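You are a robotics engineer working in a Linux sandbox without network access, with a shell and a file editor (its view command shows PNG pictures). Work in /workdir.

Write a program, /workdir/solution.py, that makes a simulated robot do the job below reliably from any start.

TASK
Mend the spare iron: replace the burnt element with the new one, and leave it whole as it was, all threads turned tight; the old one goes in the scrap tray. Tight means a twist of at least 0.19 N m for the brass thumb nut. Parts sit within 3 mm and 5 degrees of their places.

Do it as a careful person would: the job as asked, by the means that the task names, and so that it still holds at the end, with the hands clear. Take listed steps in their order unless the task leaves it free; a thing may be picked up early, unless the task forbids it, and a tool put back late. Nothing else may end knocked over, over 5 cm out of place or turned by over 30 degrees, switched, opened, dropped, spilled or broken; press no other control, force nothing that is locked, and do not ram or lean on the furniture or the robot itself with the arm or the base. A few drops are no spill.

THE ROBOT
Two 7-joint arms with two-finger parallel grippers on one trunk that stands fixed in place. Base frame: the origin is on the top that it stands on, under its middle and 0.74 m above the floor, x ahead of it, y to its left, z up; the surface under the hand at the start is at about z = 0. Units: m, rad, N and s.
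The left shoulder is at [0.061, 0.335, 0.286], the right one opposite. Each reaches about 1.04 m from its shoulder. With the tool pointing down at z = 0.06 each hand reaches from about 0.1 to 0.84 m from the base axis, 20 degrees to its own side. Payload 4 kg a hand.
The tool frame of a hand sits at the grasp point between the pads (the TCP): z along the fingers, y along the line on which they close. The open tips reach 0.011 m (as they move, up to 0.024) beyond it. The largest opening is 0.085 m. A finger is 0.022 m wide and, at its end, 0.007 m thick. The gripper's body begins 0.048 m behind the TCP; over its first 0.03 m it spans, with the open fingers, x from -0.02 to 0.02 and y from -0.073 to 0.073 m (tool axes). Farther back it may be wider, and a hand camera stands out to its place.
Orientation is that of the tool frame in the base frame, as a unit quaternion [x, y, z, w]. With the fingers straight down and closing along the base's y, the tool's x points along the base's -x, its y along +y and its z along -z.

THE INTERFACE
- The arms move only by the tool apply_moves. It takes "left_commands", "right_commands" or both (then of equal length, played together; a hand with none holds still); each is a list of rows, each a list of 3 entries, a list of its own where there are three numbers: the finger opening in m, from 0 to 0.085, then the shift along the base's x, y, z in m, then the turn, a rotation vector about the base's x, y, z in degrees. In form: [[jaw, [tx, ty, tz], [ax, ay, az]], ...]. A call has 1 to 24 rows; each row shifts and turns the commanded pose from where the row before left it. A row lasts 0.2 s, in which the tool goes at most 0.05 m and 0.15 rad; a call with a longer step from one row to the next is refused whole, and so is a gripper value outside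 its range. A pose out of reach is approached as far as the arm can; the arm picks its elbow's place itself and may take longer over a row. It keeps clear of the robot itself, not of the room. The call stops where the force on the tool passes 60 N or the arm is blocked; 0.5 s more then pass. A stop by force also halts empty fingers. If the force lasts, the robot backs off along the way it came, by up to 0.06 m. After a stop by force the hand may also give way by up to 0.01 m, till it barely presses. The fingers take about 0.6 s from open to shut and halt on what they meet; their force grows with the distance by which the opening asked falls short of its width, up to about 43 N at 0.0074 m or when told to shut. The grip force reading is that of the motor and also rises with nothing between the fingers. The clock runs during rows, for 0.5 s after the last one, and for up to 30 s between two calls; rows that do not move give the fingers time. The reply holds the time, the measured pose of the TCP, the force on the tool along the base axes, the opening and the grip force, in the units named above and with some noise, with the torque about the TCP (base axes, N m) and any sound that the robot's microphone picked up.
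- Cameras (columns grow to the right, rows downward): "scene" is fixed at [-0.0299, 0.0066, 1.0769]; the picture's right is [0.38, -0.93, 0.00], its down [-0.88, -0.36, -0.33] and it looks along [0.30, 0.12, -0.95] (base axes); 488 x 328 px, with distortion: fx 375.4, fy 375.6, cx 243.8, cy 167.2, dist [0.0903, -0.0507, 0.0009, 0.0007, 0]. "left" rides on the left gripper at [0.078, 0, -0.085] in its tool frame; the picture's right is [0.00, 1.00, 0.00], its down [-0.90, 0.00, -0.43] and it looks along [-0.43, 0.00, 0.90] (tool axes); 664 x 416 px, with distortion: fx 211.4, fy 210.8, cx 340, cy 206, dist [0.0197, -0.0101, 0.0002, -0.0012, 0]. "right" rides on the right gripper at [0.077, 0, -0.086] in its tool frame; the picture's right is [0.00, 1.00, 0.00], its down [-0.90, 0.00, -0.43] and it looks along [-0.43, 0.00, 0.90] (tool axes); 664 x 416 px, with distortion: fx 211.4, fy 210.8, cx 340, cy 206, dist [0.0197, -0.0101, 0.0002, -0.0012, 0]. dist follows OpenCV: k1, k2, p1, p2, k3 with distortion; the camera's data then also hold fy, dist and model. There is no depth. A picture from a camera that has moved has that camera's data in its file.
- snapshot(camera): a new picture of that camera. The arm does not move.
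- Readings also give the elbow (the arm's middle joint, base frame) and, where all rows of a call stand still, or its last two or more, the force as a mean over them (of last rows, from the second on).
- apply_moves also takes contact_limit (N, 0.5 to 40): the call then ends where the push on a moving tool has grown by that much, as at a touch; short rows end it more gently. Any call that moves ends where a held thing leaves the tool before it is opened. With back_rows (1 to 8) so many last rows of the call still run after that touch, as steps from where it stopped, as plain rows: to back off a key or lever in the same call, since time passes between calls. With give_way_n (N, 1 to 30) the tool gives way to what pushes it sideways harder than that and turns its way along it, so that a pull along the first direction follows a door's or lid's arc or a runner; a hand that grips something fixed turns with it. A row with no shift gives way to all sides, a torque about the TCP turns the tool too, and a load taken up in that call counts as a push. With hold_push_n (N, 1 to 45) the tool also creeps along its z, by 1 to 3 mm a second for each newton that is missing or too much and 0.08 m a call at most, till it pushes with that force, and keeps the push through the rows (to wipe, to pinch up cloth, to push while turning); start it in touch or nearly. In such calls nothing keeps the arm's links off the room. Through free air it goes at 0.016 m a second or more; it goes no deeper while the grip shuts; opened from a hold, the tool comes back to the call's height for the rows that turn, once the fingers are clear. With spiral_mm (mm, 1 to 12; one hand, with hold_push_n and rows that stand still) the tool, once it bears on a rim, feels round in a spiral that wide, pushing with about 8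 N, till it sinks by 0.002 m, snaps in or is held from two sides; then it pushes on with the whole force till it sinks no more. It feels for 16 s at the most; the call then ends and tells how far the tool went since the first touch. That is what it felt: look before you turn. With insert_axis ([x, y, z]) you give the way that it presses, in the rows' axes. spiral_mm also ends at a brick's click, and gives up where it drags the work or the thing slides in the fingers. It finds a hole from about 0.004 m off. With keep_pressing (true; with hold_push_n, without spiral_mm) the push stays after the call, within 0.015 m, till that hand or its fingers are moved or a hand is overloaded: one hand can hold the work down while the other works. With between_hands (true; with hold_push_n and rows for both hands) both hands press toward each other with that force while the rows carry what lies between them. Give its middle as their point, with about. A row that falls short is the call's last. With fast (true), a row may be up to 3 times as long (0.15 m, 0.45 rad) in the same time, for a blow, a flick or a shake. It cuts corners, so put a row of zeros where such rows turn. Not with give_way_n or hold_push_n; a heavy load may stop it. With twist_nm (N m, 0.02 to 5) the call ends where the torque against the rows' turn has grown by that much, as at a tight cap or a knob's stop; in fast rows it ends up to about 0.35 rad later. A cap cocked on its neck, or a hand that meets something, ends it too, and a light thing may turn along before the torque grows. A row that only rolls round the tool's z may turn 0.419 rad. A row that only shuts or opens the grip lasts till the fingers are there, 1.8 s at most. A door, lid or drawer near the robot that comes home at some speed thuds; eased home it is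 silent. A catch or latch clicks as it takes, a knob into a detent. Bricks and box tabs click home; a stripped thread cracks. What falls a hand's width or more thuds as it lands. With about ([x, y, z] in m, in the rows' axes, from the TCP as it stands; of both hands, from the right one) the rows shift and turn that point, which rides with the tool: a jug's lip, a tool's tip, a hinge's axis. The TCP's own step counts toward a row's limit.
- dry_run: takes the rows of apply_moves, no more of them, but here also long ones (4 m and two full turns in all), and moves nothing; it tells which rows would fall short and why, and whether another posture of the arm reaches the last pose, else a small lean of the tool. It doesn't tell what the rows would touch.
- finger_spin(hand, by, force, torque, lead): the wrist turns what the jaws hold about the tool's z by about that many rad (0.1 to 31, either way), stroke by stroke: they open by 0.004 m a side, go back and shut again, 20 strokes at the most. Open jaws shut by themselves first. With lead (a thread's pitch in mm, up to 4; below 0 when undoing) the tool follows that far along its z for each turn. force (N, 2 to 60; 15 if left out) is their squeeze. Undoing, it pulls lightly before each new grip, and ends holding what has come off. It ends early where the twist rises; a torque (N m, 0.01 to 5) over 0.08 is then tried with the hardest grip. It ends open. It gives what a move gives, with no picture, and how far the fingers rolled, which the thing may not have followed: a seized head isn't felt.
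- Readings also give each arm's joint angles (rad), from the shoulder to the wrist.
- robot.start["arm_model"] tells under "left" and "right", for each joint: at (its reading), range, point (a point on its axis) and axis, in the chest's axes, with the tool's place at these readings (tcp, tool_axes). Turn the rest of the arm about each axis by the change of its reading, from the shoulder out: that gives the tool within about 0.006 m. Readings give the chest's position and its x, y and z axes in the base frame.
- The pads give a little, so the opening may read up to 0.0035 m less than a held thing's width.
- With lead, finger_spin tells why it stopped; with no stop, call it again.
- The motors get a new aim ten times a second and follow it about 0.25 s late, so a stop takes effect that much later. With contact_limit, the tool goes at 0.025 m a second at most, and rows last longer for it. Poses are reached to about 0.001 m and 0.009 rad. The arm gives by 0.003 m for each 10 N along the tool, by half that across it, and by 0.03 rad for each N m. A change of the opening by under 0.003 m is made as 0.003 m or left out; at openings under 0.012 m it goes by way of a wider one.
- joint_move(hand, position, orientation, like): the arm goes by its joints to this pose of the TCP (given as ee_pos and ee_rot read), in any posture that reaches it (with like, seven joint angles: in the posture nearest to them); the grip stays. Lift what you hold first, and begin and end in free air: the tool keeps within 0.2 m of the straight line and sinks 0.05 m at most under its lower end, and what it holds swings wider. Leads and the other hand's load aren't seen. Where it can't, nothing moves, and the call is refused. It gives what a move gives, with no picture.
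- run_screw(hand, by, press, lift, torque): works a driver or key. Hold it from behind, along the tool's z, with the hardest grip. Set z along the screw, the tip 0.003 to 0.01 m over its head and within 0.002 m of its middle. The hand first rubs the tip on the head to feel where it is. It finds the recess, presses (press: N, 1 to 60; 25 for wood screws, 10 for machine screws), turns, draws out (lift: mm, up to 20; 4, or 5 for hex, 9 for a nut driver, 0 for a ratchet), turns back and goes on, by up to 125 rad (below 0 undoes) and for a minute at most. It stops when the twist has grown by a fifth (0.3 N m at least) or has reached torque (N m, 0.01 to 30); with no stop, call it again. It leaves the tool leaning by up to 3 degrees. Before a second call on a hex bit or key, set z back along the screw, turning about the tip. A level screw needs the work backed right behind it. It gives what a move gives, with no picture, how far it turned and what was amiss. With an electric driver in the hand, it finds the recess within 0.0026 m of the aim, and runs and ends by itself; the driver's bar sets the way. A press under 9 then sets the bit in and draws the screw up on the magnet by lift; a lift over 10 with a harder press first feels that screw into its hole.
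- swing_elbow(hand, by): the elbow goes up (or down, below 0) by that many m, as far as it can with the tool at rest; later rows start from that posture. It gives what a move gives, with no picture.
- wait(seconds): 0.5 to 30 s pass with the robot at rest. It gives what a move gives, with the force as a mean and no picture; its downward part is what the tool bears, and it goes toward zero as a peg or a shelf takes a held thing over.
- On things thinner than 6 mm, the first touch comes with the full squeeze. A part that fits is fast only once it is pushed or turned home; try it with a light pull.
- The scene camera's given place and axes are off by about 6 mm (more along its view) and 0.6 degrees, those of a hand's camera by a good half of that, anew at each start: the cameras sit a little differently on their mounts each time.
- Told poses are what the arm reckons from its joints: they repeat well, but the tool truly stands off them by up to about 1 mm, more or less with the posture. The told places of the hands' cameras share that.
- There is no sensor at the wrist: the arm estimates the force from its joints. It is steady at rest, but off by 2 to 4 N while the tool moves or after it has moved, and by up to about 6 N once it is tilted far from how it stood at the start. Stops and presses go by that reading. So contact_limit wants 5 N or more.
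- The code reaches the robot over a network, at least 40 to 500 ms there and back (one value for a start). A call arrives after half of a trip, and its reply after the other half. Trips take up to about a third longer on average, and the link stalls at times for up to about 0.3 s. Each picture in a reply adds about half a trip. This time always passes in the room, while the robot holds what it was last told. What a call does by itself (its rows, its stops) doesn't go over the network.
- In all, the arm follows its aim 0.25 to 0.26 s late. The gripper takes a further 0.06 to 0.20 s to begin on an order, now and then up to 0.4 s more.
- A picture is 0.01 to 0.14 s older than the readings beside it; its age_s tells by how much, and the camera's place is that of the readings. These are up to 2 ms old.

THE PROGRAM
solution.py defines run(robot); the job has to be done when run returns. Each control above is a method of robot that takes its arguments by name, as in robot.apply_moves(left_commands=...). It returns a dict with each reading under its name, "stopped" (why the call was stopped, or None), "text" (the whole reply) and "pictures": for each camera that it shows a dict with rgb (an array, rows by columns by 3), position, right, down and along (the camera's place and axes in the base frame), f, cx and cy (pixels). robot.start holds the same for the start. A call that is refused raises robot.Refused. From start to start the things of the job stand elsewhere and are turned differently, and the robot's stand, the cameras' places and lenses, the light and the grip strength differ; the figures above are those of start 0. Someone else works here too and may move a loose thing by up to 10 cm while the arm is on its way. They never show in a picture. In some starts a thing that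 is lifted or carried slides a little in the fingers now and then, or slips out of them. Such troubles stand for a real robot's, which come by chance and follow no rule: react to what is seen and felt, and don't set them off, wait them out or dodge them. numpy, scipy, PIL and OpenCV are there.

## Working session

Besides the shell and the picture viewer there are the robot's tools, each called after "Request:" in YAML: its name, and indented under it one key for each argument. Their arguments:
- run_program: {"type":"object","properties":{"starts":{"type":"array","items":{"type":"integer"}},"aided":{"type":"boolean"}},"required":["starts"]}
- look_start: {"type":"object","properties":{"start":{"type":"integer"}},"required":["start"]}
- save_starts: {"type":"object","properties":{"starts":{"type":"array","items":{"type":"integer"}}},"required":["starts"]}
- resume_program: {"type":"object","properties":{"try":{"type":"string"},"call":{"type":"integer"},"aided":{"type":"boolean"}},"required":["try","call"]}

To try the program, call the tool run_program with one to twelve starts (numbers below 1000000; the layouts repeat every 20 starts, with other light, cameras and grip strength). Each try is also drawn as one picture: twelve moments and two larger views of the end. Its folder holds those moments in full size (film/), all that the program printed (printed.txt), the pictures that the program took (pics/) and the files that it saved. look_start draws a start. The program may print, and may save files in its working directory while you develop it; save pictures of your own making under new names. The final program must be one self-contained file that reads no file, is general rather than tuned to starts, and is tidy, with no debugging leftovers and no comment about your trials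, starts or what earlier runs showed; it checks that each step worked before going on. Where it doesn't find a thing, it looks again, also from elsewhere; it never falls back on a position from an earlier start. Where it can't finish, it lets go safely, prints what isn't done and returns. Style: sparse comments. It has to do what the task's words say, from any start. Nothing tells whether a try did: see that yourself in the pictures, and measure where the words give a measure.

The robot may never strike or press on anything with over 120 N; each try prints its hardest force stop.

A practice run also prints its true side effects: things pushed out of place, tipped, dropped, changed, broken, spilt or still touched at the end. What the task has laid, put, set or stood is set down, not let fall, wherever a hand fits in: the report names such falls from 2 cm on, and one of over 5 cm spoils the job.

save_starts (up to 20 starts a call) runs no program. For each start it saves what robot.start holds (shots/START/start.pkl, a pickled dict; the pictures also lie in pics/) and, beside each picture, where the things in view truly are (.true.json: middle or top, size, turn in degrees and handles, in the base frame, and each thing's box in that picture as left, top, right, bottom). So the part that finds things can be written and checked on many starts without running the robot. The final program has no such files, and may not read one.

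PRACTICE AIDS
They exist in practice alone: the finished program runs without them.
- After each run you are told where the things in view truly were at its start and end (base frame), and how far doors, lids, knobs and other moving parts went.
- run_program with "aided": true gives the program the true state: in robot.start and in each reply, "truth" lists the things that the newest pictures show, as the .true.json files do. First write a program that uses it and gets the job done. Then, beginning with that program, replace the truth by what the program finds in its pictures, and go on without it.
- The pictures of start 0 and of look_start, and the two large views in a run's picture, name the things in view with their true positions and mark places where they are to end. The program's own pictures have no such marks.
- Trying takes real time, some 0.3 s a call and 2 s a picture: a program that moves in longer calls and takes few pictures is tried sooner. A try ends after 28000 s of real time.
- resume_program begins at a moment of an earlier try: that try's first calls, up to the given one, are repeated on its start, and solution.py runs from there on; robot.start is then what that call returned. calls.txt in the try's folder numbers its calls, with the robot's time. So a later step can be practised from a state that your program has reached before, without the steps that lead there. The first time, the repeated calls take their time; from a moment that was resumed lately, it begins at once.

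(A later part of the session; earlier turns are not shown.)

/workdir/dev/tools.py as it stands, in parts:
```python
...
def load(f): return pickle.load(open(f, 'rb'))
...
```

View /workdir/v/s81.png

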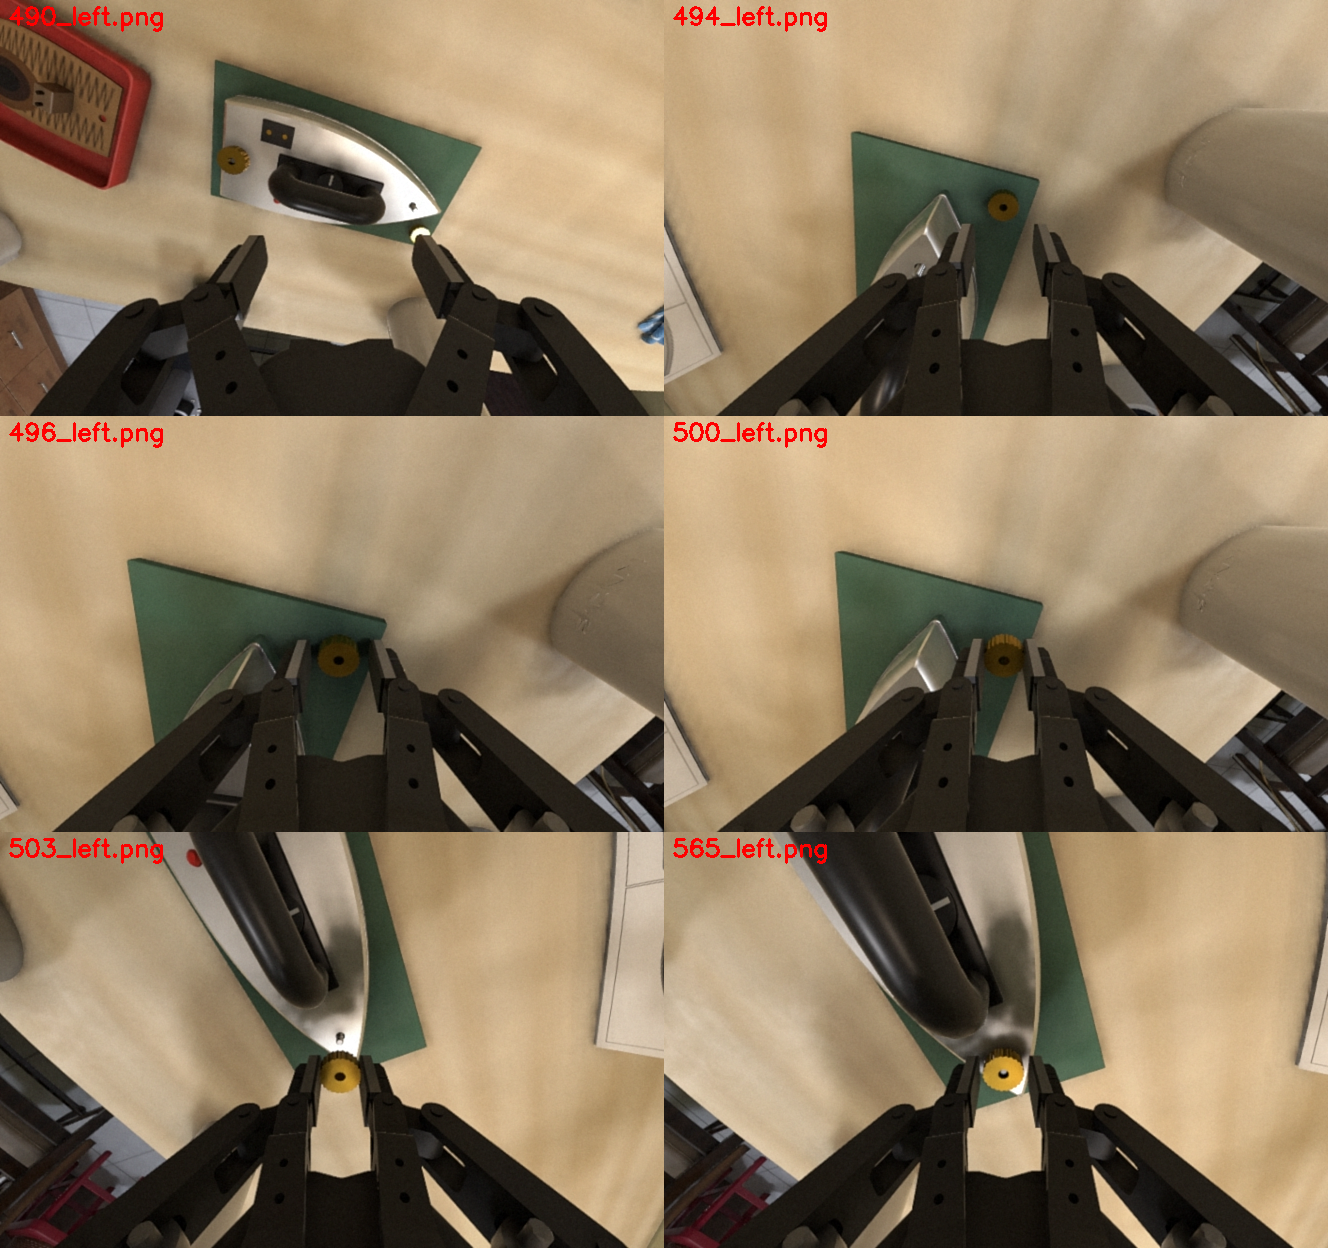

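View /workdir/v/end038.png

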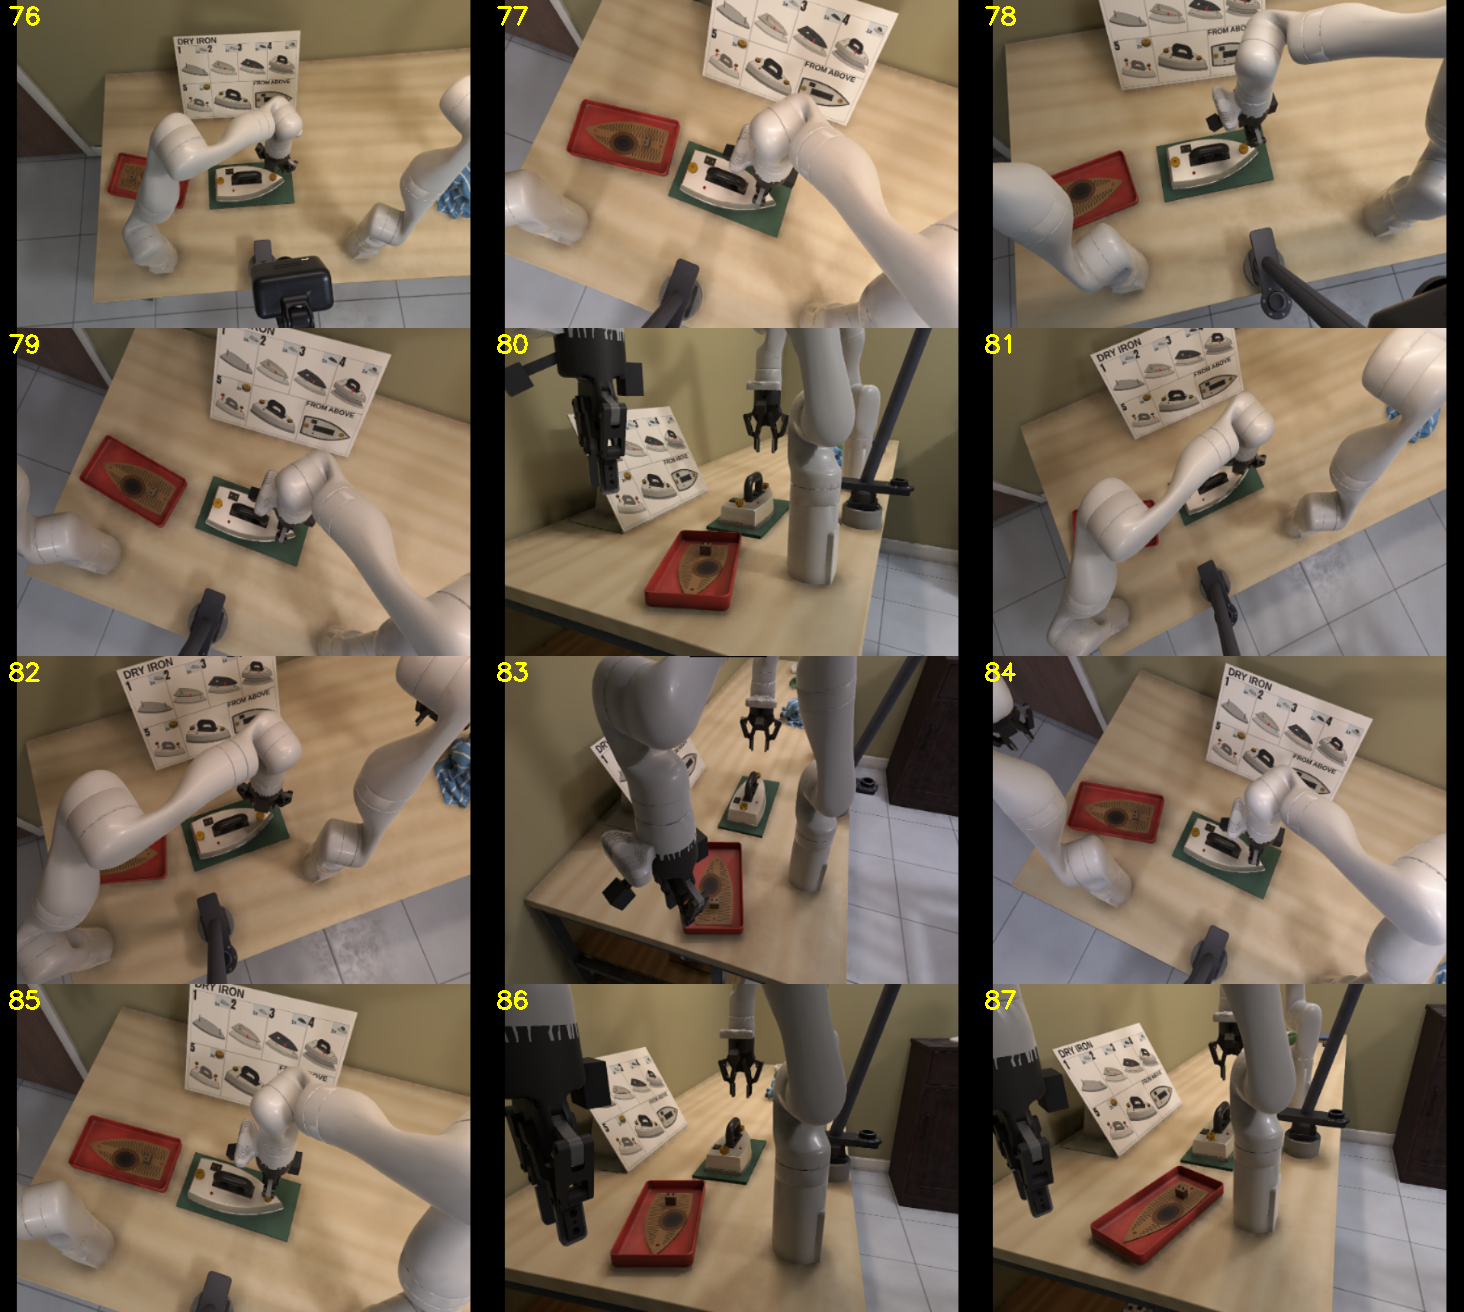

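Request:
run_program:
  starts: [88,89,90,91,92,93,94,95,96,97,98,99]
  aided: false

```text
start 88: the program ran to its end; ended at 873 s after 511 calls; force stops 0; side effects: none; picture: runs/039_start88/film.png
truly, at the start (base frame, m): new element middle [0.273, -0.459, 0.012], turned -43.0 degrees; iron cover middle [0.23, -0.128, 0.072], turned -90.0 degrees; brass thumb nut middle [0.23, -0.027, 0.064], turned -90.0 degrees; brass thumb nut middle [0.23, -0.208, 0.064], turned -90.0 degrees; iron leaflet middle [0.574, -0.13, 0.133], turned -90.0 degrees; soleplate middle [0.23, -0.128, 0.038], turned -90.0 degrees; rubber service mat middle [0.23, -0.13, 0.005], turned -90.0 degrees
truly, at the end (base frame, m): iron cover middle [0.238, -0.126, 0.072], turned -91.0 degrees; brass thumb nut middle [0.241, -0.025, 0.064], turned -143.0 degrees; brass thumb nut middle [0.236, -0.206, 0.064], turned -150.0 degrees; burnt element middle [0.234, 0.228, 0.016], turned -85.0 degrees; scrap tray top [0.233, 0.227, 0.004], turned -85.0 degrees; rubber service mat middle [0.232, -0.129, 0.005], turned -90.0 degrees; soleplate middle [0.238, -0.126, 0.038], turned -92.0 degrees; striped t-shirt middle [0.168, -0.861, 0.032], its own corners (two of the hem, then the upper outer ends) [[0.089, -0.865, 0.001], [0.161, -0.857, 0.001], [0.217, -0.959, 0.001], [0.113, -0.784, 0.001]], the middle of its top edge [0.252, -0.883, 0.005], 20% lying open; iron leaflet middle [0.574, -0.13, 0.133], turned -90.0 degrees
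The iron is mended.

start 89: the program ran to its end; ended at 874 s after 517 calls; force stops 0; side effects: none; picture: runs/039_start89/film.png
truly, at the start (base frame, m): new element middle [0.318, -0.365, 0.012], turned -45.0 degrees; iron cover middle [0.28, -0.078, 0.072], turned -90.0 degrees; brass thumb nut middle [0.28, 0.023, 0.064], turned -90.0 degrees; brass thumb nut middle [0.28, -0.158, 0.064], turned -90.0 degrees; scrap tray top [0.311, 0.262, 0.004], turned -82.0 degrees; iron leaflet middle [0.615, -0.101, 0.133], turned -87.0 degrees; scrap tray middle [0.311, 0.262, 0.014], turned -82.0 degrees; soleplate middle [0.28, -0.078, 0.038], turned -90.0 degrees; rubber service mat middle [0.28, -0.08, 0.005], turned -90.0 degrees
truly, at the end (base frame, m): iron cover middle [0.28, -0.079, 0.072], turned -90.0 degrees; brass thumb nut middle [0.281, 0.023, 0.064], turned -162.0 degrees; brass thumb nut middle [0.281, -0.158, 0.064], turned -142.0 degrees; burnt element middle [0.311, 0.261, 0.016], turned 98.0 degrees; scrap tray top [0.311, 0.262, 0.004], turned -82.0 degrees; rubber service mat middle [0.28, -0.08, 0.005], turned -90.0 degrees; soleplate middle [0.281, -0.079, 0.038], turned -90.0 degrees; striped t-shirt middle [0.218, -0.811, 0.032], its own corners (two of the hem, then the upper outer ends) [[0.139, -0.815, 0.001], [0.211, -0.807, 0.001], [0.268, -0.909, 0.001], [0.164, -0.734, 0.001]], the middle of its top edge [0.302, -0.833, 0.005], 20% lying open; iron leaflet middle [0.615, -0.101, 0.133], turned -87.0 degrees
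The iron is mended.

start 90: the program ran to its end; ended at 927 s after 530 calls; force stops 0; side effects: none; picture: runs/039_start90/film.png
truly, at the start (base frame, m): new element middle [0.255, -0.323, 0.012], turned -143.0 degrees; iron cover middle [0.28, -0.028, 0.072], turned -90.0 degrees; brass thumb nut middle [0.28, 0.073, 0.064], turned -90.0 degrees; brass thumb nut middle [0.28, -0.108, 0.064], turned -90.0 degrees; scrap tray top [0.269, 0.326, 0.004], turned -96.0 degrees; iron leaflet middle [0.626, -0.024, 0.133], turned -89.0 degrees; soleplate middle [0.28, -0.028, 0.038], turned -90.0 degrees; rubber service mat middle [0.28, -0.03, 0.005], turned -90.0 degrees; scrap tray middle [0.269, 0.326, 0.014], turned -96.0 degrees
truly, at the end (base frame, m): iron cover middle [0.278, -0.025, 0.072], turned -90.0 degrees; brass thumb nut middle [0.279, 0.077, 0.064], turned -139.0 degrees; brass thumb nut middle [0.278, -0.104, 0.064], turned -145.0 degrees; burnt element middle [0.27, 0.327, 0.016], turned 84.0 degrees; rubber service mat middle [0.28, -0.028, 0.005], turned -90.0 degrees; soleplate middle [0.279, -0.024, 0.038], turned -90.0 degrees; striped t-shirt middle [0.218, -0.761, 0.032], its own corners (two of the hem, then the upper outer ends) [[0.139, -0.765, 0.001], [0.211, -0.757, 0.001], [0.268, -0.859, 0.001], [0.164, -0.684, 0.001]], the middle of its top edge [0.302, -0.783, 0.005], 20% lying open; iron leaflet middle [0.626, -0.024, 0.133], turned -89.0 degrees
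The iron is mended.

start 91: the program ran to its end; ended at 988 s after 546 calls; force stops 0; side effects: none; picture: runs/039_start91/film.png
truly, at the start (base frame, m): new element middle [0.26, -0.255, 0.012], turned -108.0 degrees; iron cover middle [0.23, 0.072, 0.072], turned -90.0 degrees; brass thumb nut middle [0.23, 0.173, 0.064], turned -90.0 degrees; brass thumb nut middle [0.23, -0.008, 0.064], turned -90.0 degrees; scrap tray top [0.277, 0.432, 0.004], turned -74.0 degrees; iron leaflet middle [0.573, 0.081, 0.133], turned -92.0 degrees; soleplate middle [0.23, 0.072, 0.038], turned -90.0 degrees; rubber service mat middle [0.23, 0.07, 0.005], turned -90.0 degrees; scrap tray middle [0.277, 0.432, 0.014], turned -74.0 degrees
truly, at the end (base frame, m): new element middle [0.231, 0.072, 0.033], turned -91.0 degrees; pressure plate middle [0.229, 0.071, 0.036], turned -91.0 degrees; iron cover middle [0.229, 0.069, 0.072], turned -91.0 degrees; brass thumb nut middle [0.231, 0.171, 0.064], turned 107.0 degrees; brass thumb nut middle [0.229, -0.01, 0.064], turned -171.0 degrees; burnt element middle [0.276, 0.431, 0.016], turned -74.0 degrees; scrap tray top [0.277, 0.432, 0.004], turned -74.0 degrees; rubber service mat middle [0.23, 0.069, 0.005], turned -90.0 degrees; soleplate middle [0.23, 0.07, 0.038], turned -91.0 degrees; scrap tray middle [0.277, 0.432, 0.014], turned -74.0 degrees; iron leaflet middle [0.573, 0.081, 0.133], turned -92.0 degrees
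Trying to fit the cover: the left arm falls short of [0.228 0.084 0.142].
The iron is mended.

start 92: the program ran to its end; ended at 991 s after 535 calls; force stops 0; side effects: none; picture: runs/039_start92/film.png
truly, at the start (base frame, m): new element middle [0.308, -0.253, 0.012], turned -152.0 degrees; iron cover middle [0.28, 0.072, 0.072], turned -90.0 degrees; brass thumb nut middle [0.28, 0.173, 0.064], turned -90.0 degrees; brass thumb nut middle [0.28, -0.008, 0.064], turned -90.0 degrees; scrap tray top [0.28, 0.395, 0.004], turned -70.0 degrees; soleplate middle [0.28, 0.072, 0.038], turned -90.0 degrees; rubber service mat middle [0.28, 0.07, 0.005], turned -90.0 degrees; iron leaflet middle [0.617, 0.065, 0.133], turned -94.0 degrees; scrap tray middle [0.28, 0.395, 0.014], turned -70.0 degrees
truly, at the end (base frame, m): iron cover middle [0.281, 0.071, 0.072], turned -90.0 degrees; brass thumb nut middle [0.282, 0.172, 0.064], turned 109.0 degrees; brass thumb nut middle [0.281, -0.009, 0.064], turned 114.0 degrees; burnt element middle [0.282, 0.394, 0.016], turned 110.0 degrees; scrap tray top [0.28, 0.395, 0.004], turned -70.0 degrees; rubber service mat middle [0.28, 0.07, 0.005], turned -90.0 degrees; soleplate middle [0.281, 0.071, 0.038], turned -90.0 degrees; iron leaflet middle [0.617, 0.065, 0.133], turned -94.0 degrees; scrap tray middle [0.28, 0.395, 0.014], turned -70.0 degrees
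The iron is mended.

start 93: the program ran to its end; ended at 880 s after 499 calls; force stops 0; side effects: none; picture: runs/039_start93/film.png
truly, at the start (base frame, m): new element middle [0.309, -0.385, 0.012], turned -94.0 degrees; iron cover middle [0.28, -0.028, 0.072], turned -90.0 degrees; brass thumb nut middle [0.28, 0.073, 0.064], turned -90.0 degrees; brass thumb nut middle [0.28, -0.108, 0.064], turned -90.0 degrees; scrap tray top [0.309, 0.318, 0.004], turned -102.0 degrees; iron leaflet middle [0.626, 0.02, 0.133], turned -91.0 degrees; soleplate middle [0.28, -0.028, 0.038], turned -90.0 degrees; scrap tray middle [0.309, 0.318, 0.014], turned -102.0 degrees; rubber service mat middle [0.28, -0.03, 0.005], turned -90.0 degrees
truly, at the end (base frame, m): iron cover middle [0.277, -0.029, 0.072], turned -91.0 degrees; brass thumb nut middle [0.279, 0.072, 0.064], turned -139.0 degrees; brass thumb nut middle [0.277, -0.109, 0.064], turned -140.0 degrees; burnt element middle [0.309, 0.318, 0.016], turned -102.0 degrees; scrap tray top [0.309, 0.318, 0.004], turned -102.0 degrees; rubber service mat middle [0.279, -0.03, 0.005], turned -90.0 degrees; soleplate middle [0.278, -0.029, 0.038], turned -91.0 degrees; striped t-shirt middle [0.218, -0.761, 0.032], its own corners (two of the hem, then the upper outer ends) [[0.139, -0.765, 0.001], [0.211, -0.757, 0.001], [0.268, -0.859, 0.001], [0.164, -0.684, 0.001]], the middle of its top edge [0.302, -0.783, 0.005], 20% lying open; iron leaflet middle [0.626, 0.02, 0.133], turned -91.0 degrees
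The iron is mended.

start 94: the program ran to its end; ended at 1062 s after 498 calls; force stops 0; side effects: none; picture: runs/039_start94/film.png
truly, at the start (base frame, m): new element middle [0.308, -0.29, 0.012], turned -19.0 degrees; iron cover middle [0.28, 0.022, 0.072], turned -90.0 degrees; brass thumb nut middle [0.28, 0.123, 0.064], turned -90.0 degrees; brass thumb nut middle [0.28, -0.058, 0.064], turned -90.0 degrees; scrap tray top [0.269, 0.343, 0.004], turned -101.0 degrees; iron leaflet middle [0.618, -0.003, 0.133], turned -89.0 degrees; scrap tray middle [0.269, 0.343, 0.014], turned -101.0 degrees; soleplate middle [0.28, 0.022, 0.038], turned -90.0 degrees; rubber service mat middle [0.28, 0.02, 0.005], turned -90.0 degrees
truly, at the end (base frame, m): iron cover middle [0.278, 0.021, 0.072], turned -90.0 degrees; brass thumb nut middle [0.277, 0.122, 0.064], turned -166.0 degrees; brass thumb nut middle [0.278, -0.059, 0.064], turned -136.0 degrees; burnt element middle [0.269, 0.343, 0.016], turned 79.0 degrees; rubber service mat middle [0.279, 0.02, 0.005], turned -90.0 degrees; soleplate middle [0.277, 0.021, 0.038], turned -90.0 degrees; striped t-shirt middle [0.218, -0.711, 0.032], its own corners (two of the hem, then the upper outer ends) [[0.139, -0.715, 0.001], [0.211, -0.707, 0.001], [0.267, -0.809, 0.001], [0.163, -0.634, 0.001]], the middle of its top edge [0.302, -0.733, 0.005], 20% lying open; iron leaflet middle [0.618, -0.003, 0.133], turned -89.0 degrees; scrap tray middle [0.269, 0.343, 0.014], turned -101.0 degrees
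The iron is mended.

start 95: the program ran to its end; ended at 883 s after 510 calls; force stops 0; side effects: none; picture: runs/039_start95/film.png
truly, at the start (base frame, m): new element middle [0.3, -0.294, 0.012], turned -26.0 degrees; iron cover middle [0.28, -0.028, 0.072], turned -90.0 degrees; brass thumb nut middle [0.28, 0.073, 0.064], turned -90.0 degrees; brass thumb nut middle [0.28, -0.108, 0.064], turned -90.0 degrees; scrap tray top [0.318, 0.307, 0.004], turned -105.0 degrees; iron leaflet middle [0.62, -0.03, 0.133], turned -90.0 degrees; scrap tray middle [0.318, 0.307, 0.014], turned -105.0 degrees; rubber service mat middle [0.28, -0.03, 0.005], turned -90.0 degrees; soleplate middle [0.28, -0.028, 0.038], turned -90.0 degrees
truly, at the end (base frame, m): iron cover middle [0.28, -0.028, 0.072], turned -91.0 degrees; brass thumb nut middle [0.282, 0.073, 0.064], turned -142.0 degrees; brass thumb nut middle [0.28, -0.108, 0.064], turned -142.0 degrees; burnt element middle [0.318, 0.307, 0.016], turned -106.0 degrees; scrap tray top [0.318, 0.307, 0.004], turned -105.0 degrees; rubber service mat middle [0.281, -0.03, 0.005], turned -90.0 degrees; soleplate middle [0.281, -0.028, 0.038], turned -91.0 degrees; striped t-shirt middle [0.218, -0.761, 0.032], its own corners (two of the hem, then the upper outer ends) [[0.139, -0.765, 0.001], [0.211, -0.757, 0.001], [0.268, -0.859, 0.001], [0.164, -0.684, 0.001]], the middle of its top edge [0.302, -0.783, 0.005], 20% lying open; iron leaflet middle [0.62, -0.03, 0.133], turned -90.0 degrees
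The iron is mended.

start 96: the program ran to its end; ended at 798 s after 493 calls; force stops 0; side effects: none; picture: runs/039_start96/film.png
truly, at the start (base frame, m): new element middle [0.273, -0.253, 0.012], turned 41.0 degrees; iron cover middle [0.28, 0.022, 0.072], turned -90.0 degrees; brass thumb nut middle [0.28, 0.123, 0.064], turned -90.0 degrees; brass thumb nut middle [0.28, -0.058, 0.064], turned -90.0 degrees; scrap tray top [0.315, 0.377, 0.004], turned -105.0 degrees; iron leaflet middle [0.628, 0.04, 0.133], turned -91.0 degrees; rubber service mat middle [0.28, 0.02, 0.005], turned -90.0 degrees; soleplate middle [0.28, 0.022, 0.038], turned -90.0 degrees; scrap tray middle [0.315, 0.377, 0.014], turned -105.0 degrees
truly, at the end (base frame, m): iron cover middle [0.28, 0.022, 0.072], turned -90.0 degrees; brass thumb nut middle [0.281, 0.123, 0.064], turned -162.0 degrees; brass thumb nut middle [0.279, -0.058, 0.064], turned -134.0 degrees; burnt element middle [0.316, 0.377, 0.016], turned -105.0 degrees; scrap tray top [0.315, 0.377, 0.004], turned -105.0 degrees; rubber service mat middle [0.28, 0.02, 0.005], turned -90.0 degrees; soleplate middle [0.28, 0.022, 0.038], turned -90.0 degrees; striped t-shirt middle [0.218, -0.711, 0.032], its own corners (two of the hem, then the upper outer ends) [[0.139, -0.715, 0.001], [0.211, -0.707, 0.001], [0.268, -0.809, 0.001], [0.164, -0.634, 0.001]], the middle of its top edge [0.302, -0.733, 0.005], 20% lying open; iron leaflet middle [0.628, 0.04, 0.133], turned -91.0 degrees
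The iron is mended.

start 97: the program ran to its end; ended at 921 s after 544 calls; force stops 0; side effects: none; picture: runs/039_start97/film.png
truly, at the start (base frame, m): new element middle [0.269, -0.318, 0.012], turned 150.0 degrees; iron cover middle [0.28, -0.028, 0.072], turned -90.0 degrees; brass thumb nut middle [0.28, 0.073, 0.064], turned -90.0 degrees; brass thumb nut middle [0.28, -0.108, 0.064], turned -90.0 degrees; scrap tray top [0.3, 0.282, 0.004], turned -83.0 degrees; iron leaflet middle [0.633, -0.059, 0.133], turned -90.0 degrees; soleplate middle [0.28, -0.028, 0.038], turned -90.0 degrees; scrap tray middle [0.3, 0.282, 0.014], turned -83.0 degrees; rubber service mat middle [0.28, -0.03, 0.005], turned -90.0 degrees
truly, at the end (base frame, m): new element middle [0.279, -0.028, 0.033], turned -90.0 degrees; pressure plate middle [0.277, -0.028, 0.036], turned -90.0 degrees; iron cover middle [0.277, -0.03, 0.072], turned -90.0 degrees; brass thumb nut middle [0.278, 0.071, 0.064], turned -117.0 degrees; brass thumb nut middle [0.278, -0.11, 0.064], turned -134.0 degrees; burnt element middle [0.301, 0.282, 0.016], turned 97.0 degrees; scrap tray top [0.3, 0.282, 0.004], turned -83.0 degrees; rubber service mat middle [0.28, -0.031, 0.005], turned -90.0 degrees; soleplate middle [0.278, -0.03, 0.038], turned -90.0 degrees; iron leaflet middle [0.633, -0.059, 0.133], turned -90.0 degrees; scrap tray middle [0.3, 0.282, 0.014], turned -83.0 degrees
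Trying to screw the heel nut on tight: the heel nut slipped.
The iron is mended.

start 98: the program ran to its end; ended at 947 s after 528 calls; force stops 0; side effects: none; picture: runs/039_start98/film.png
truly, at the start (base frame, m): new element middle [0.268, -0.281, 0.012], turned -153.0 degrees; iron cover middle [0.28, 0.072, 0.072], turned -90.0 degrees; brass thumb nut middle [0.28, 0.173, 0.064], turned -90.0 degrees; brass thumb nut middle [0.28, -0.008, 0.064], turned -90.0 degrees; scrap tray top [0.264, 0.429, 0.004], turned -80.0 degrees; scrap tray middle [0.264, 0.429, 0.014], turned -80.0 degrees; iron leaflet middle [0.62, 0.077, 0.133], turned -93.0 degrees; rubber service mat middle [0.28, 0.07, 0.005], turned -90.0 degrees; soleplate middle [0.28, 0.072, 0.038], turned -90.0 degrees
truly, at the end (base frame, m): iron cover middle [0.281, 0.071, 0.072], turned -90.0 degrees; brass thumb nut middle [0.281, 0.172, 0.064], turned 111.0 degrees; brass thumb nut middle [0.281, -0.009, 0.064], turned 115.0 degrees; burnt element middle [0.265, 0.429, 0.016], turned -80.0 degrees; scrap tray top [0.264, 0.429, 0.004], turned -80.0 degrees; rubber service mat middle [0.28, 0.07, 0.005], turned -90.0 degrees; soleplate middle [0.281, 0.071, 0.038], turned -90.0 degrees; scrap tray middle [0.264, 0.429, 0.014], turned -80.0 degrees; iron leaflet middle [0.62, 0.077, 0.133], turned -93.0 degrees
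The iron is mended.

start 99: the program ran to its end; ended at 884 s after 506 calls; force stops 0; side effects: none; picture: runs/039_start99/film.png
truly, at the start (base frame, m): new element middle [0.322, -0.356, 0.012], turned 17.0 degrees; iron cover middle [0.28, -0.028, 0.072], turned -90.0 degrees; brass thumb nut middle [0.28, 0.073, 0.064], turned -90.0 degrees; brass thumb nut middle [0.28, -0.108, 0.064], turned -90.0 degrees; scrap tray top [0.263, 0.325, 0.004], turned -99.0 degrees; iron leaflet middle [0.616, -0.014, 0.133], turned -86.0 degrees; soleplate middle [0.28, -0.028, 0.038], turned -90.0 degrees; scrap tray middle [0.263, 0.325, 0.014], turned -99.0 degrees; rubber service mat middle [0.28, -0.03, 0.005], turned -90.0 degrees
truly, at the end (base frame, m): new element middle [0.277, -0.025, 0.033], turned -91.0 degrees; pressure plate middle [0.277, -0.023, 0.036], turned -90.0 degrees; iron cover middle [0.277, -0.025, 0.072], turned -90.0 degrees; brass thumb nut middle [0.278, 0.075, 0.064], turned -117.0 degrees; brass thumb nut middle [0.276, -0.106, 0.064], turned -133.0 degrees; burnt element middle [0.263, 0.326, 0.016], turned 81.0 degrees; scrap tray top [0.263, 0.325, 0.004], turned -99.0 degrees; rubber service mat middle [0.28, -0.029, 0.005], turned -90.0 degrees; soleplate middle [0.277, -0.026, 0.038], turned -91.0 degrees; iron leaflet middle [0.616, -0.014, 0.133], turned -86.0 degrees; scrap tray middle [0.263, 0.325, 0.014], turned -99.0 degrees
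The iron is mended.
```

View /workdir/runs/039_start88/film.png

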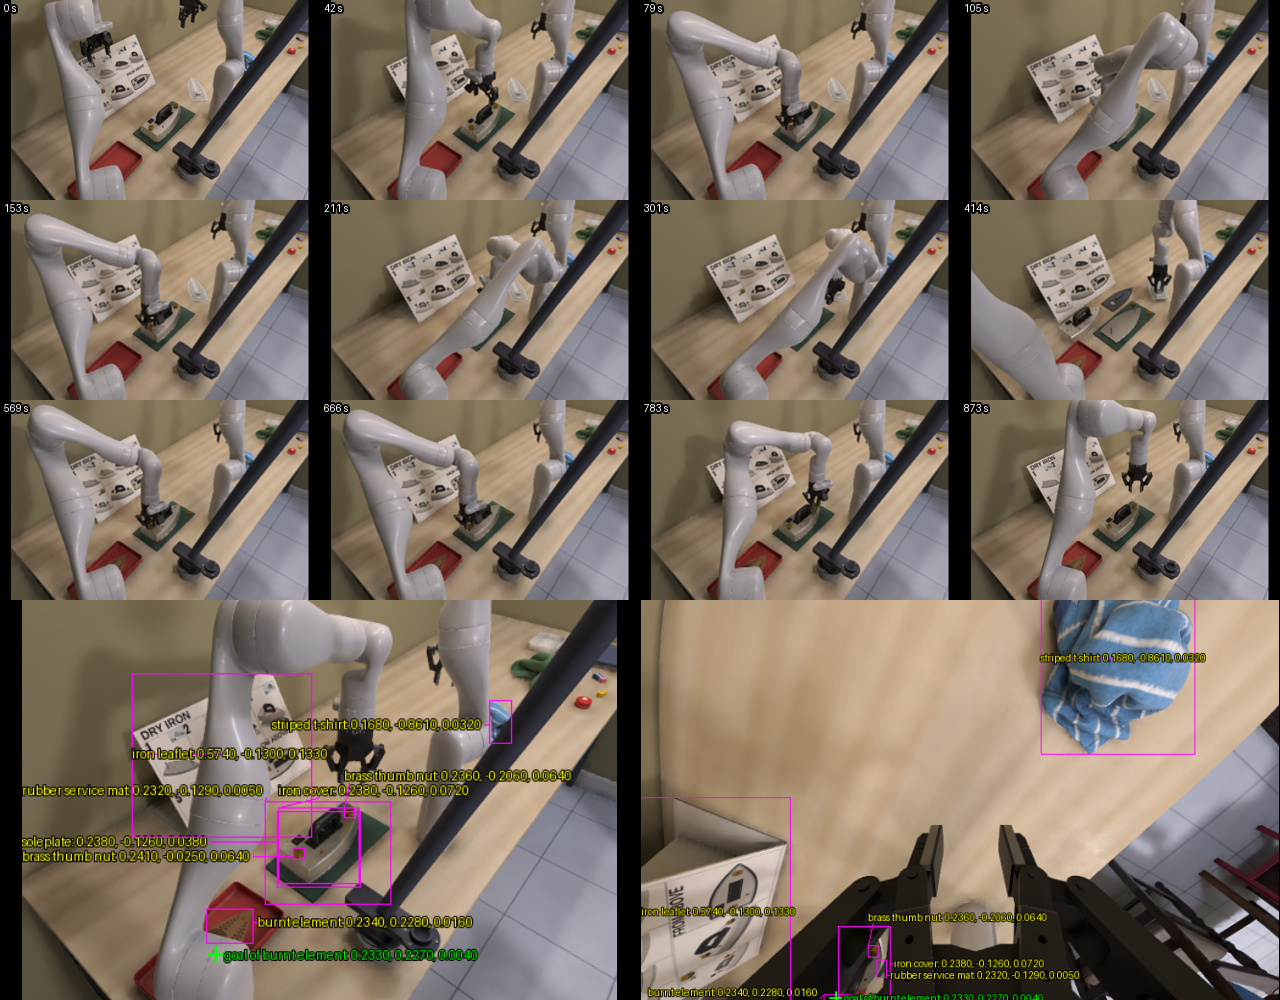

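View /workdir/runs/039_start97/film.png

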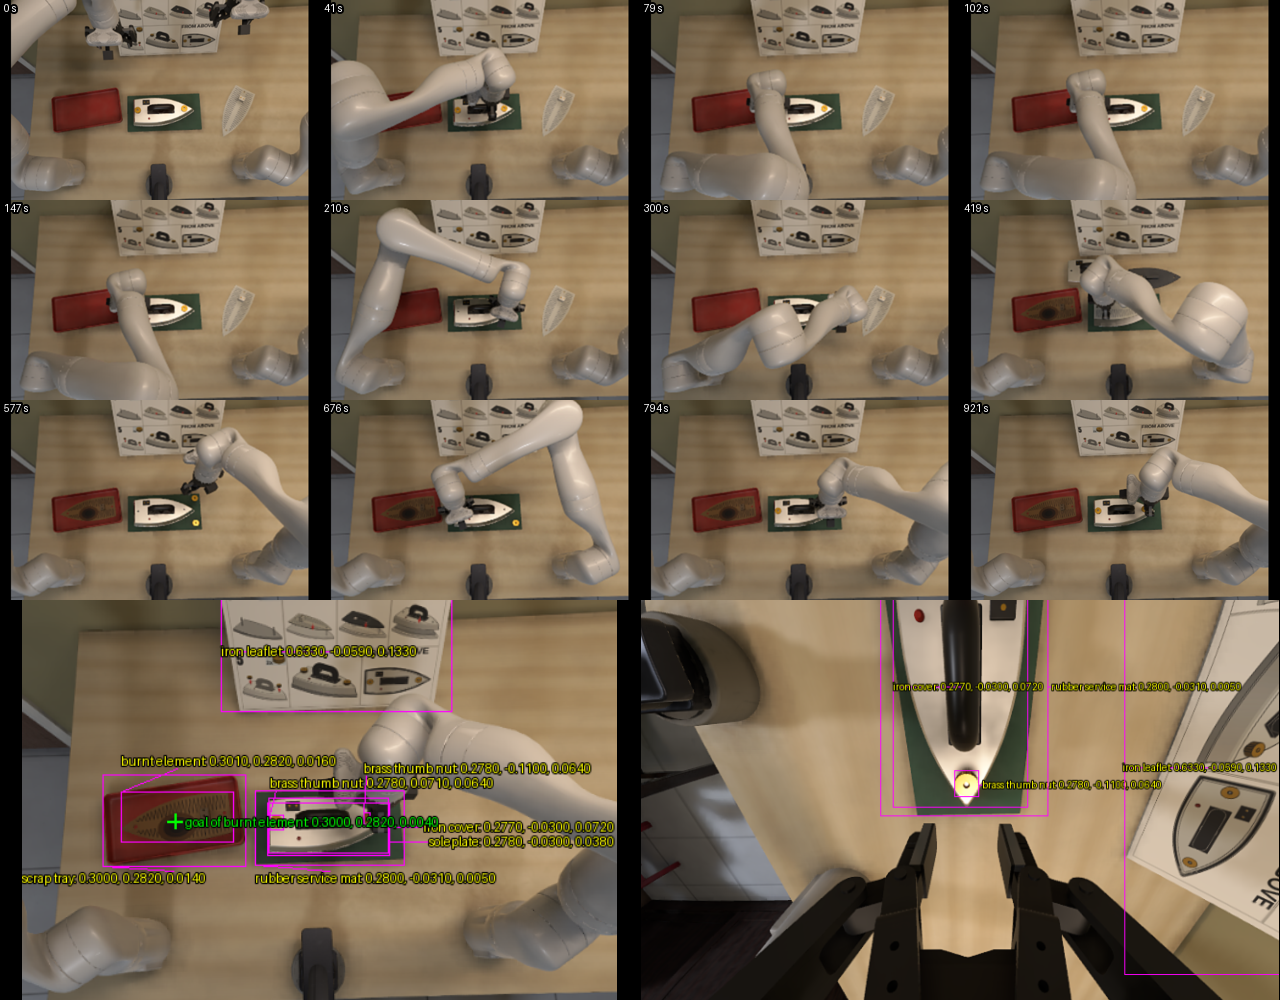

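View /workdir/runs/039_start91/film.png

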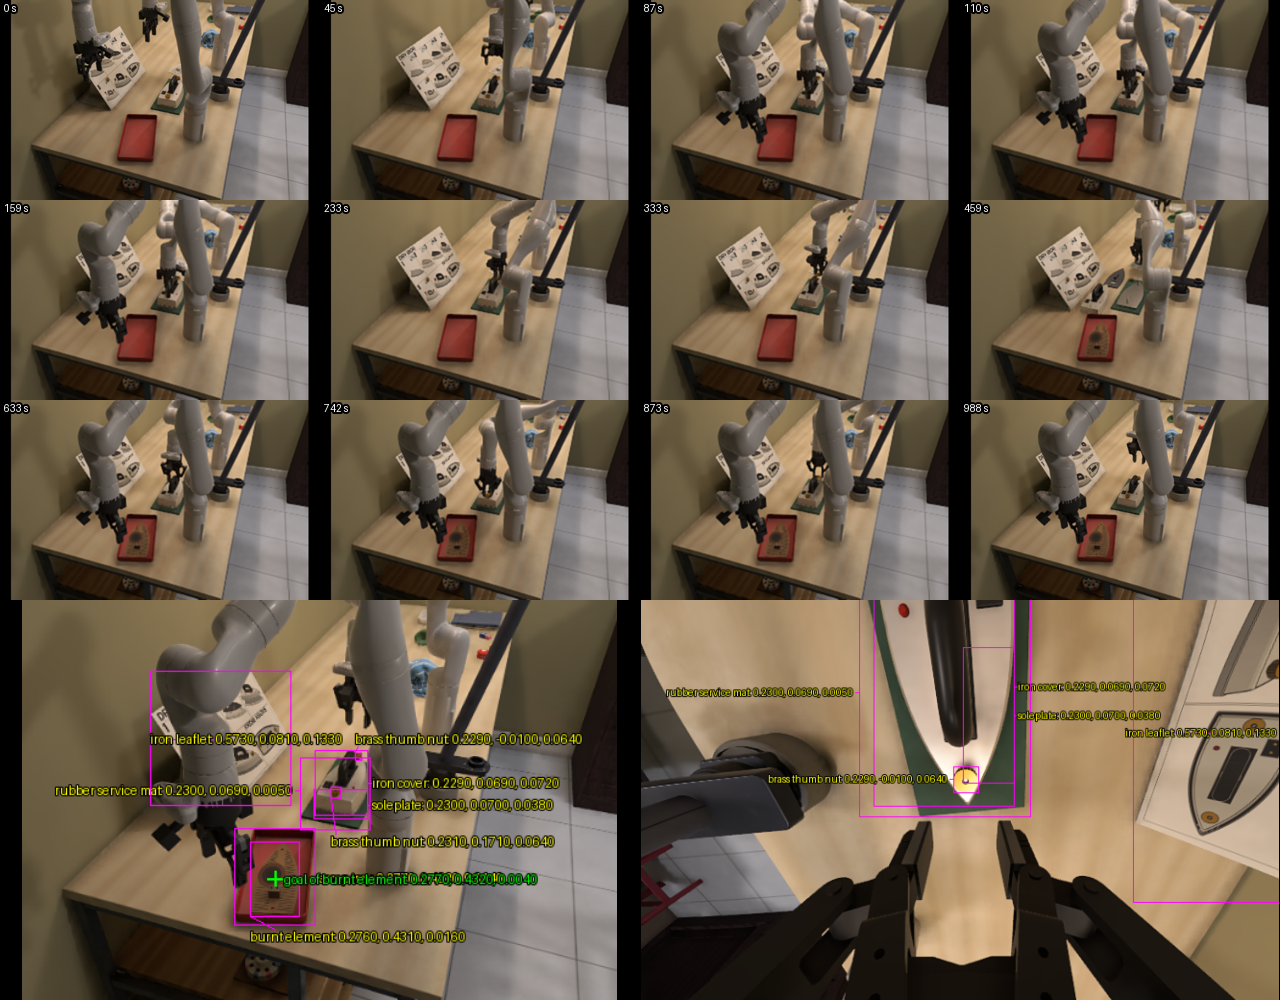

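```bash
cd /workdir; ls shots/0 shots/0/pics; python -c "
import json,glob
f=sorted(glob.glob('shots/0/pics/*scene*.true.json'))[0]; print(json.dumps(json.load(open(f)))[:2500])"; md5sum solution.py runs/039_start99/solution.py runs/038_start76/solution.py
```

```text
shots/0:
pics
start.pkl

shots/0/pics:
000_left.json
000_left.png
000_left.true.json
000_right.json
000_right.png
000_right.true.json
000_scene.json
000_scene.png
000_scene.true.json
{"time_s": 0.0, "things": [{"name": "new element", "centre": [0.344, -0.241, 0.012], "size": [0.222, 0.095, 0.024], "yaw": -9.0, "tilt": 0, "foot_top_z": [0.0, 0.024], "box": [338, 175, 386, 248]}, {"name": "iron cover", "centre": [0.28, 0.072, 0.072], "size": [0.243, 0.111, 0.1], "yaw": -90.0, "tilt": 0, "foot_top_z": [0.022, 0.122], "box": [215, 154, 299, 204]}, {"name": "brass thumb nut", "centre": [0.28, 0.173, 0.064], "size": [0.025, 0.025, 0.014], "yaw": -90.0, "tilt": 0, "foot_top_z": [0.057, 0.071], "box": [223, 163, 232, 173]}, {"name": "brass thumb nut", "centre": [0.28, -0.008, 0.064], "size": [0.025, 0.025, 0.014], "yaw": -90.0, "tilt": 0, "foot_top_z": [0.057, 0.071], "box": [282, 187, 292, 196]}, {"name": "scrap tray", "top": [0.261, 0.416, 0.004], "size": [0.264, 0.139], "yaw": -71.0}, {"name": "iron leaflet", "centre": [0.615, 0.121, 0.133], "size": [0.42, 0.193, 0.265], "yaw": -92.0, "tilt": 0, "foot_top_z": [0.0, 0.265], "box": [211, -2, 362, 138]}, {"name": "scrap tray", "centre": [0.261, 0.416, 0.014], "size": [0.27, 0.145, 0.028], "yaw": -71.0, "tilt": 0, "foot_top_z": [0.0, 0.028], "box": [109, 125, 197, 176]}, {"name": "rubber service mat", "centre": [0.28, 0.07, 0.005], "size": [0.3, 0.15, 0.009], "yaw": -90.0, "tilt": 0, "foot_top_z": [0.0, 0.009], "box": [203, 148, 317, 230]}, {"name": "soleplate", "centre":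 [0.28, 0.072, 0.038], "size": [0.247, 0.115, 0.058], "yaw": -90.0, "tilt": 0, "foot_top_z": [0.009, 0.067], "box": [214, 167, 299, 206]}]}
ae4f4961d40838caba642d3494b9fb6f  solution.py
ae4f4961d40838caba642d3494b9fb6f  runs/039_start99/solution.py
ae4f4961d40838caba642d3494b9fb6f  runs/038_start76/solution.py
```

```bash
cd /workdir; python - <<'E'
import glob,cv2,numpy as np,re
p=sorted(glob.glob('runs/039_start97/pics/*.png'),key=lambda f:int(f.split('/')[-1].split('_')[0]))
calls=[l.split() for l in open('runs/039_start97/calls.txt') if 'snapshot' in l]
p=p[-len(calls):]
sel=[(f,c) for f,c in zip(p,calls) if 535<float(c[1])<625][:16]
ims=[]
for f,c in sel:
    im=cv2.resize(cv2.imread(f),(415,260)); cv2.putText(im,c[1]+' s',(6,20),0,0.6,(0,0,255),2); ims.append(im)
while len(ims)%4: ims.append(np.zeros_like(ims[0]))
cv2.imwrite('v/s97.png',np.vstack([np.hstack(ims[i:i+4]) for i in range(0,len(ims),4)]))
E
grep -n "#" solution.py | cut -c1-130
```

```text
78:# ---------------------------------------------------------------- pictures
296:# ---------------------------------------------------------------- the parts
297:# Their sizes are in mm from the heel hole, x toward the nose, z up from the underside.
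441:# ---------------------------------------------------------------- finding things
629:# ---------------------------------------------------------------- the arms
919:# ---------------------------------------------------------------- the bench
1430:# ---------------------------------------------------------------- the job
```

View /workdir/v/s97.png

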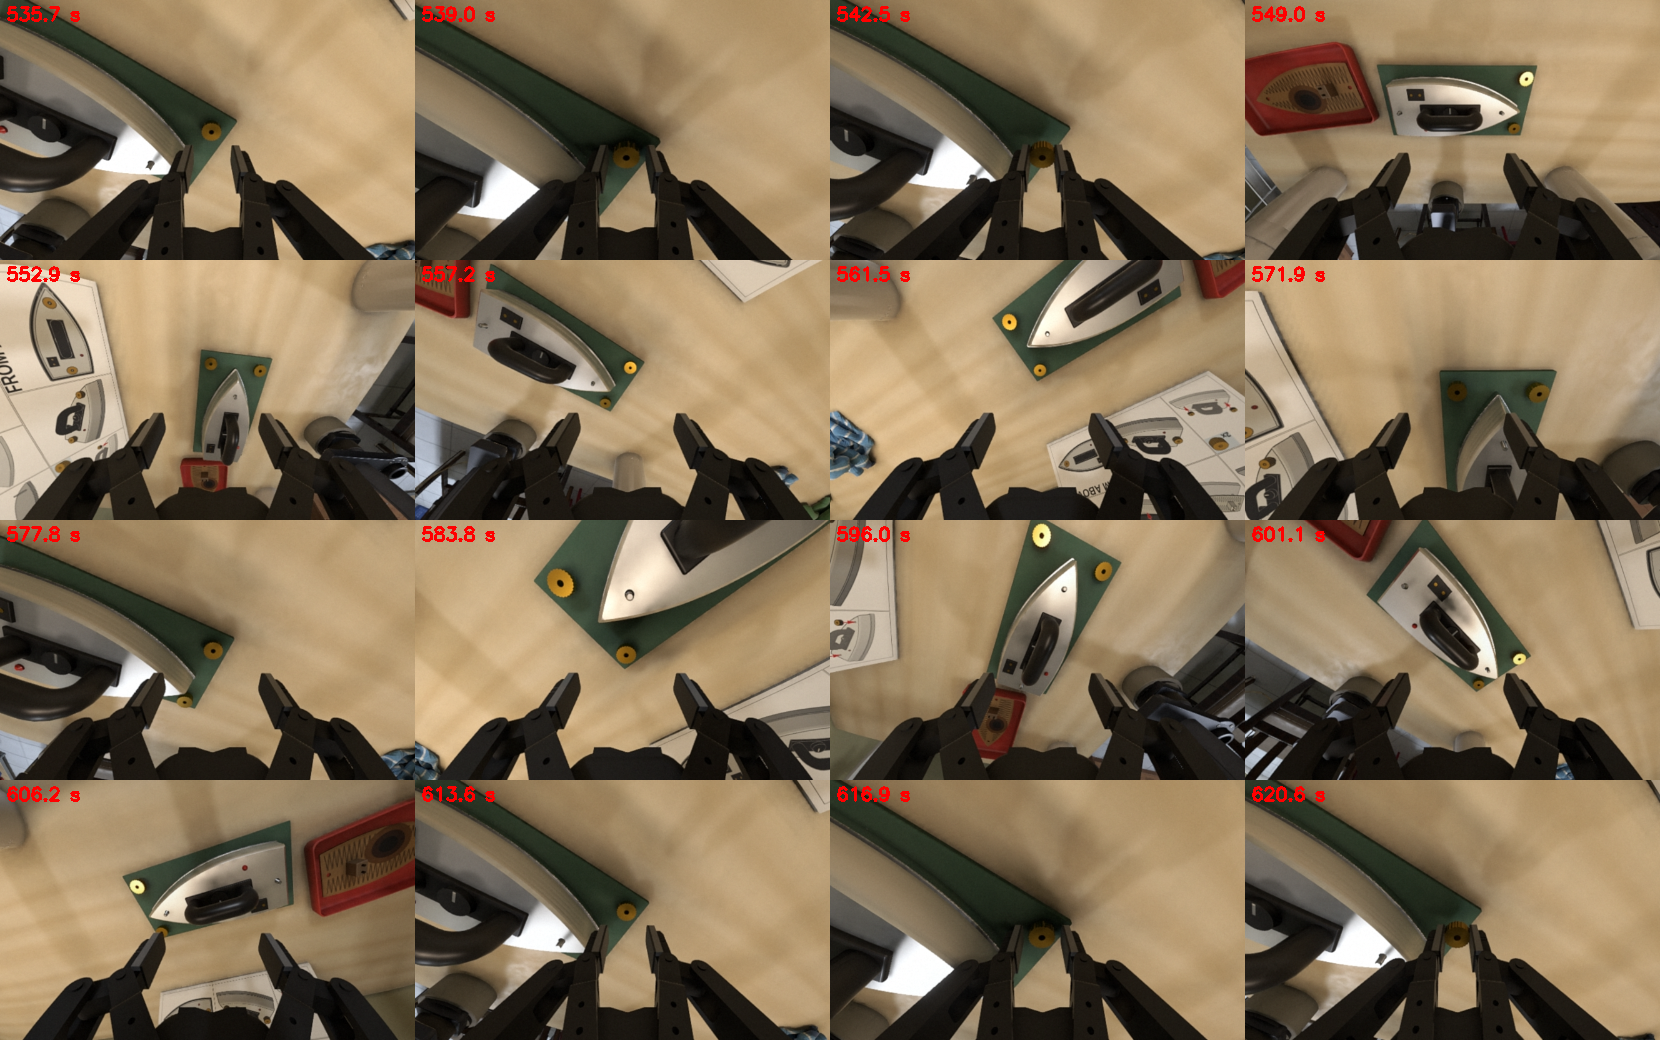

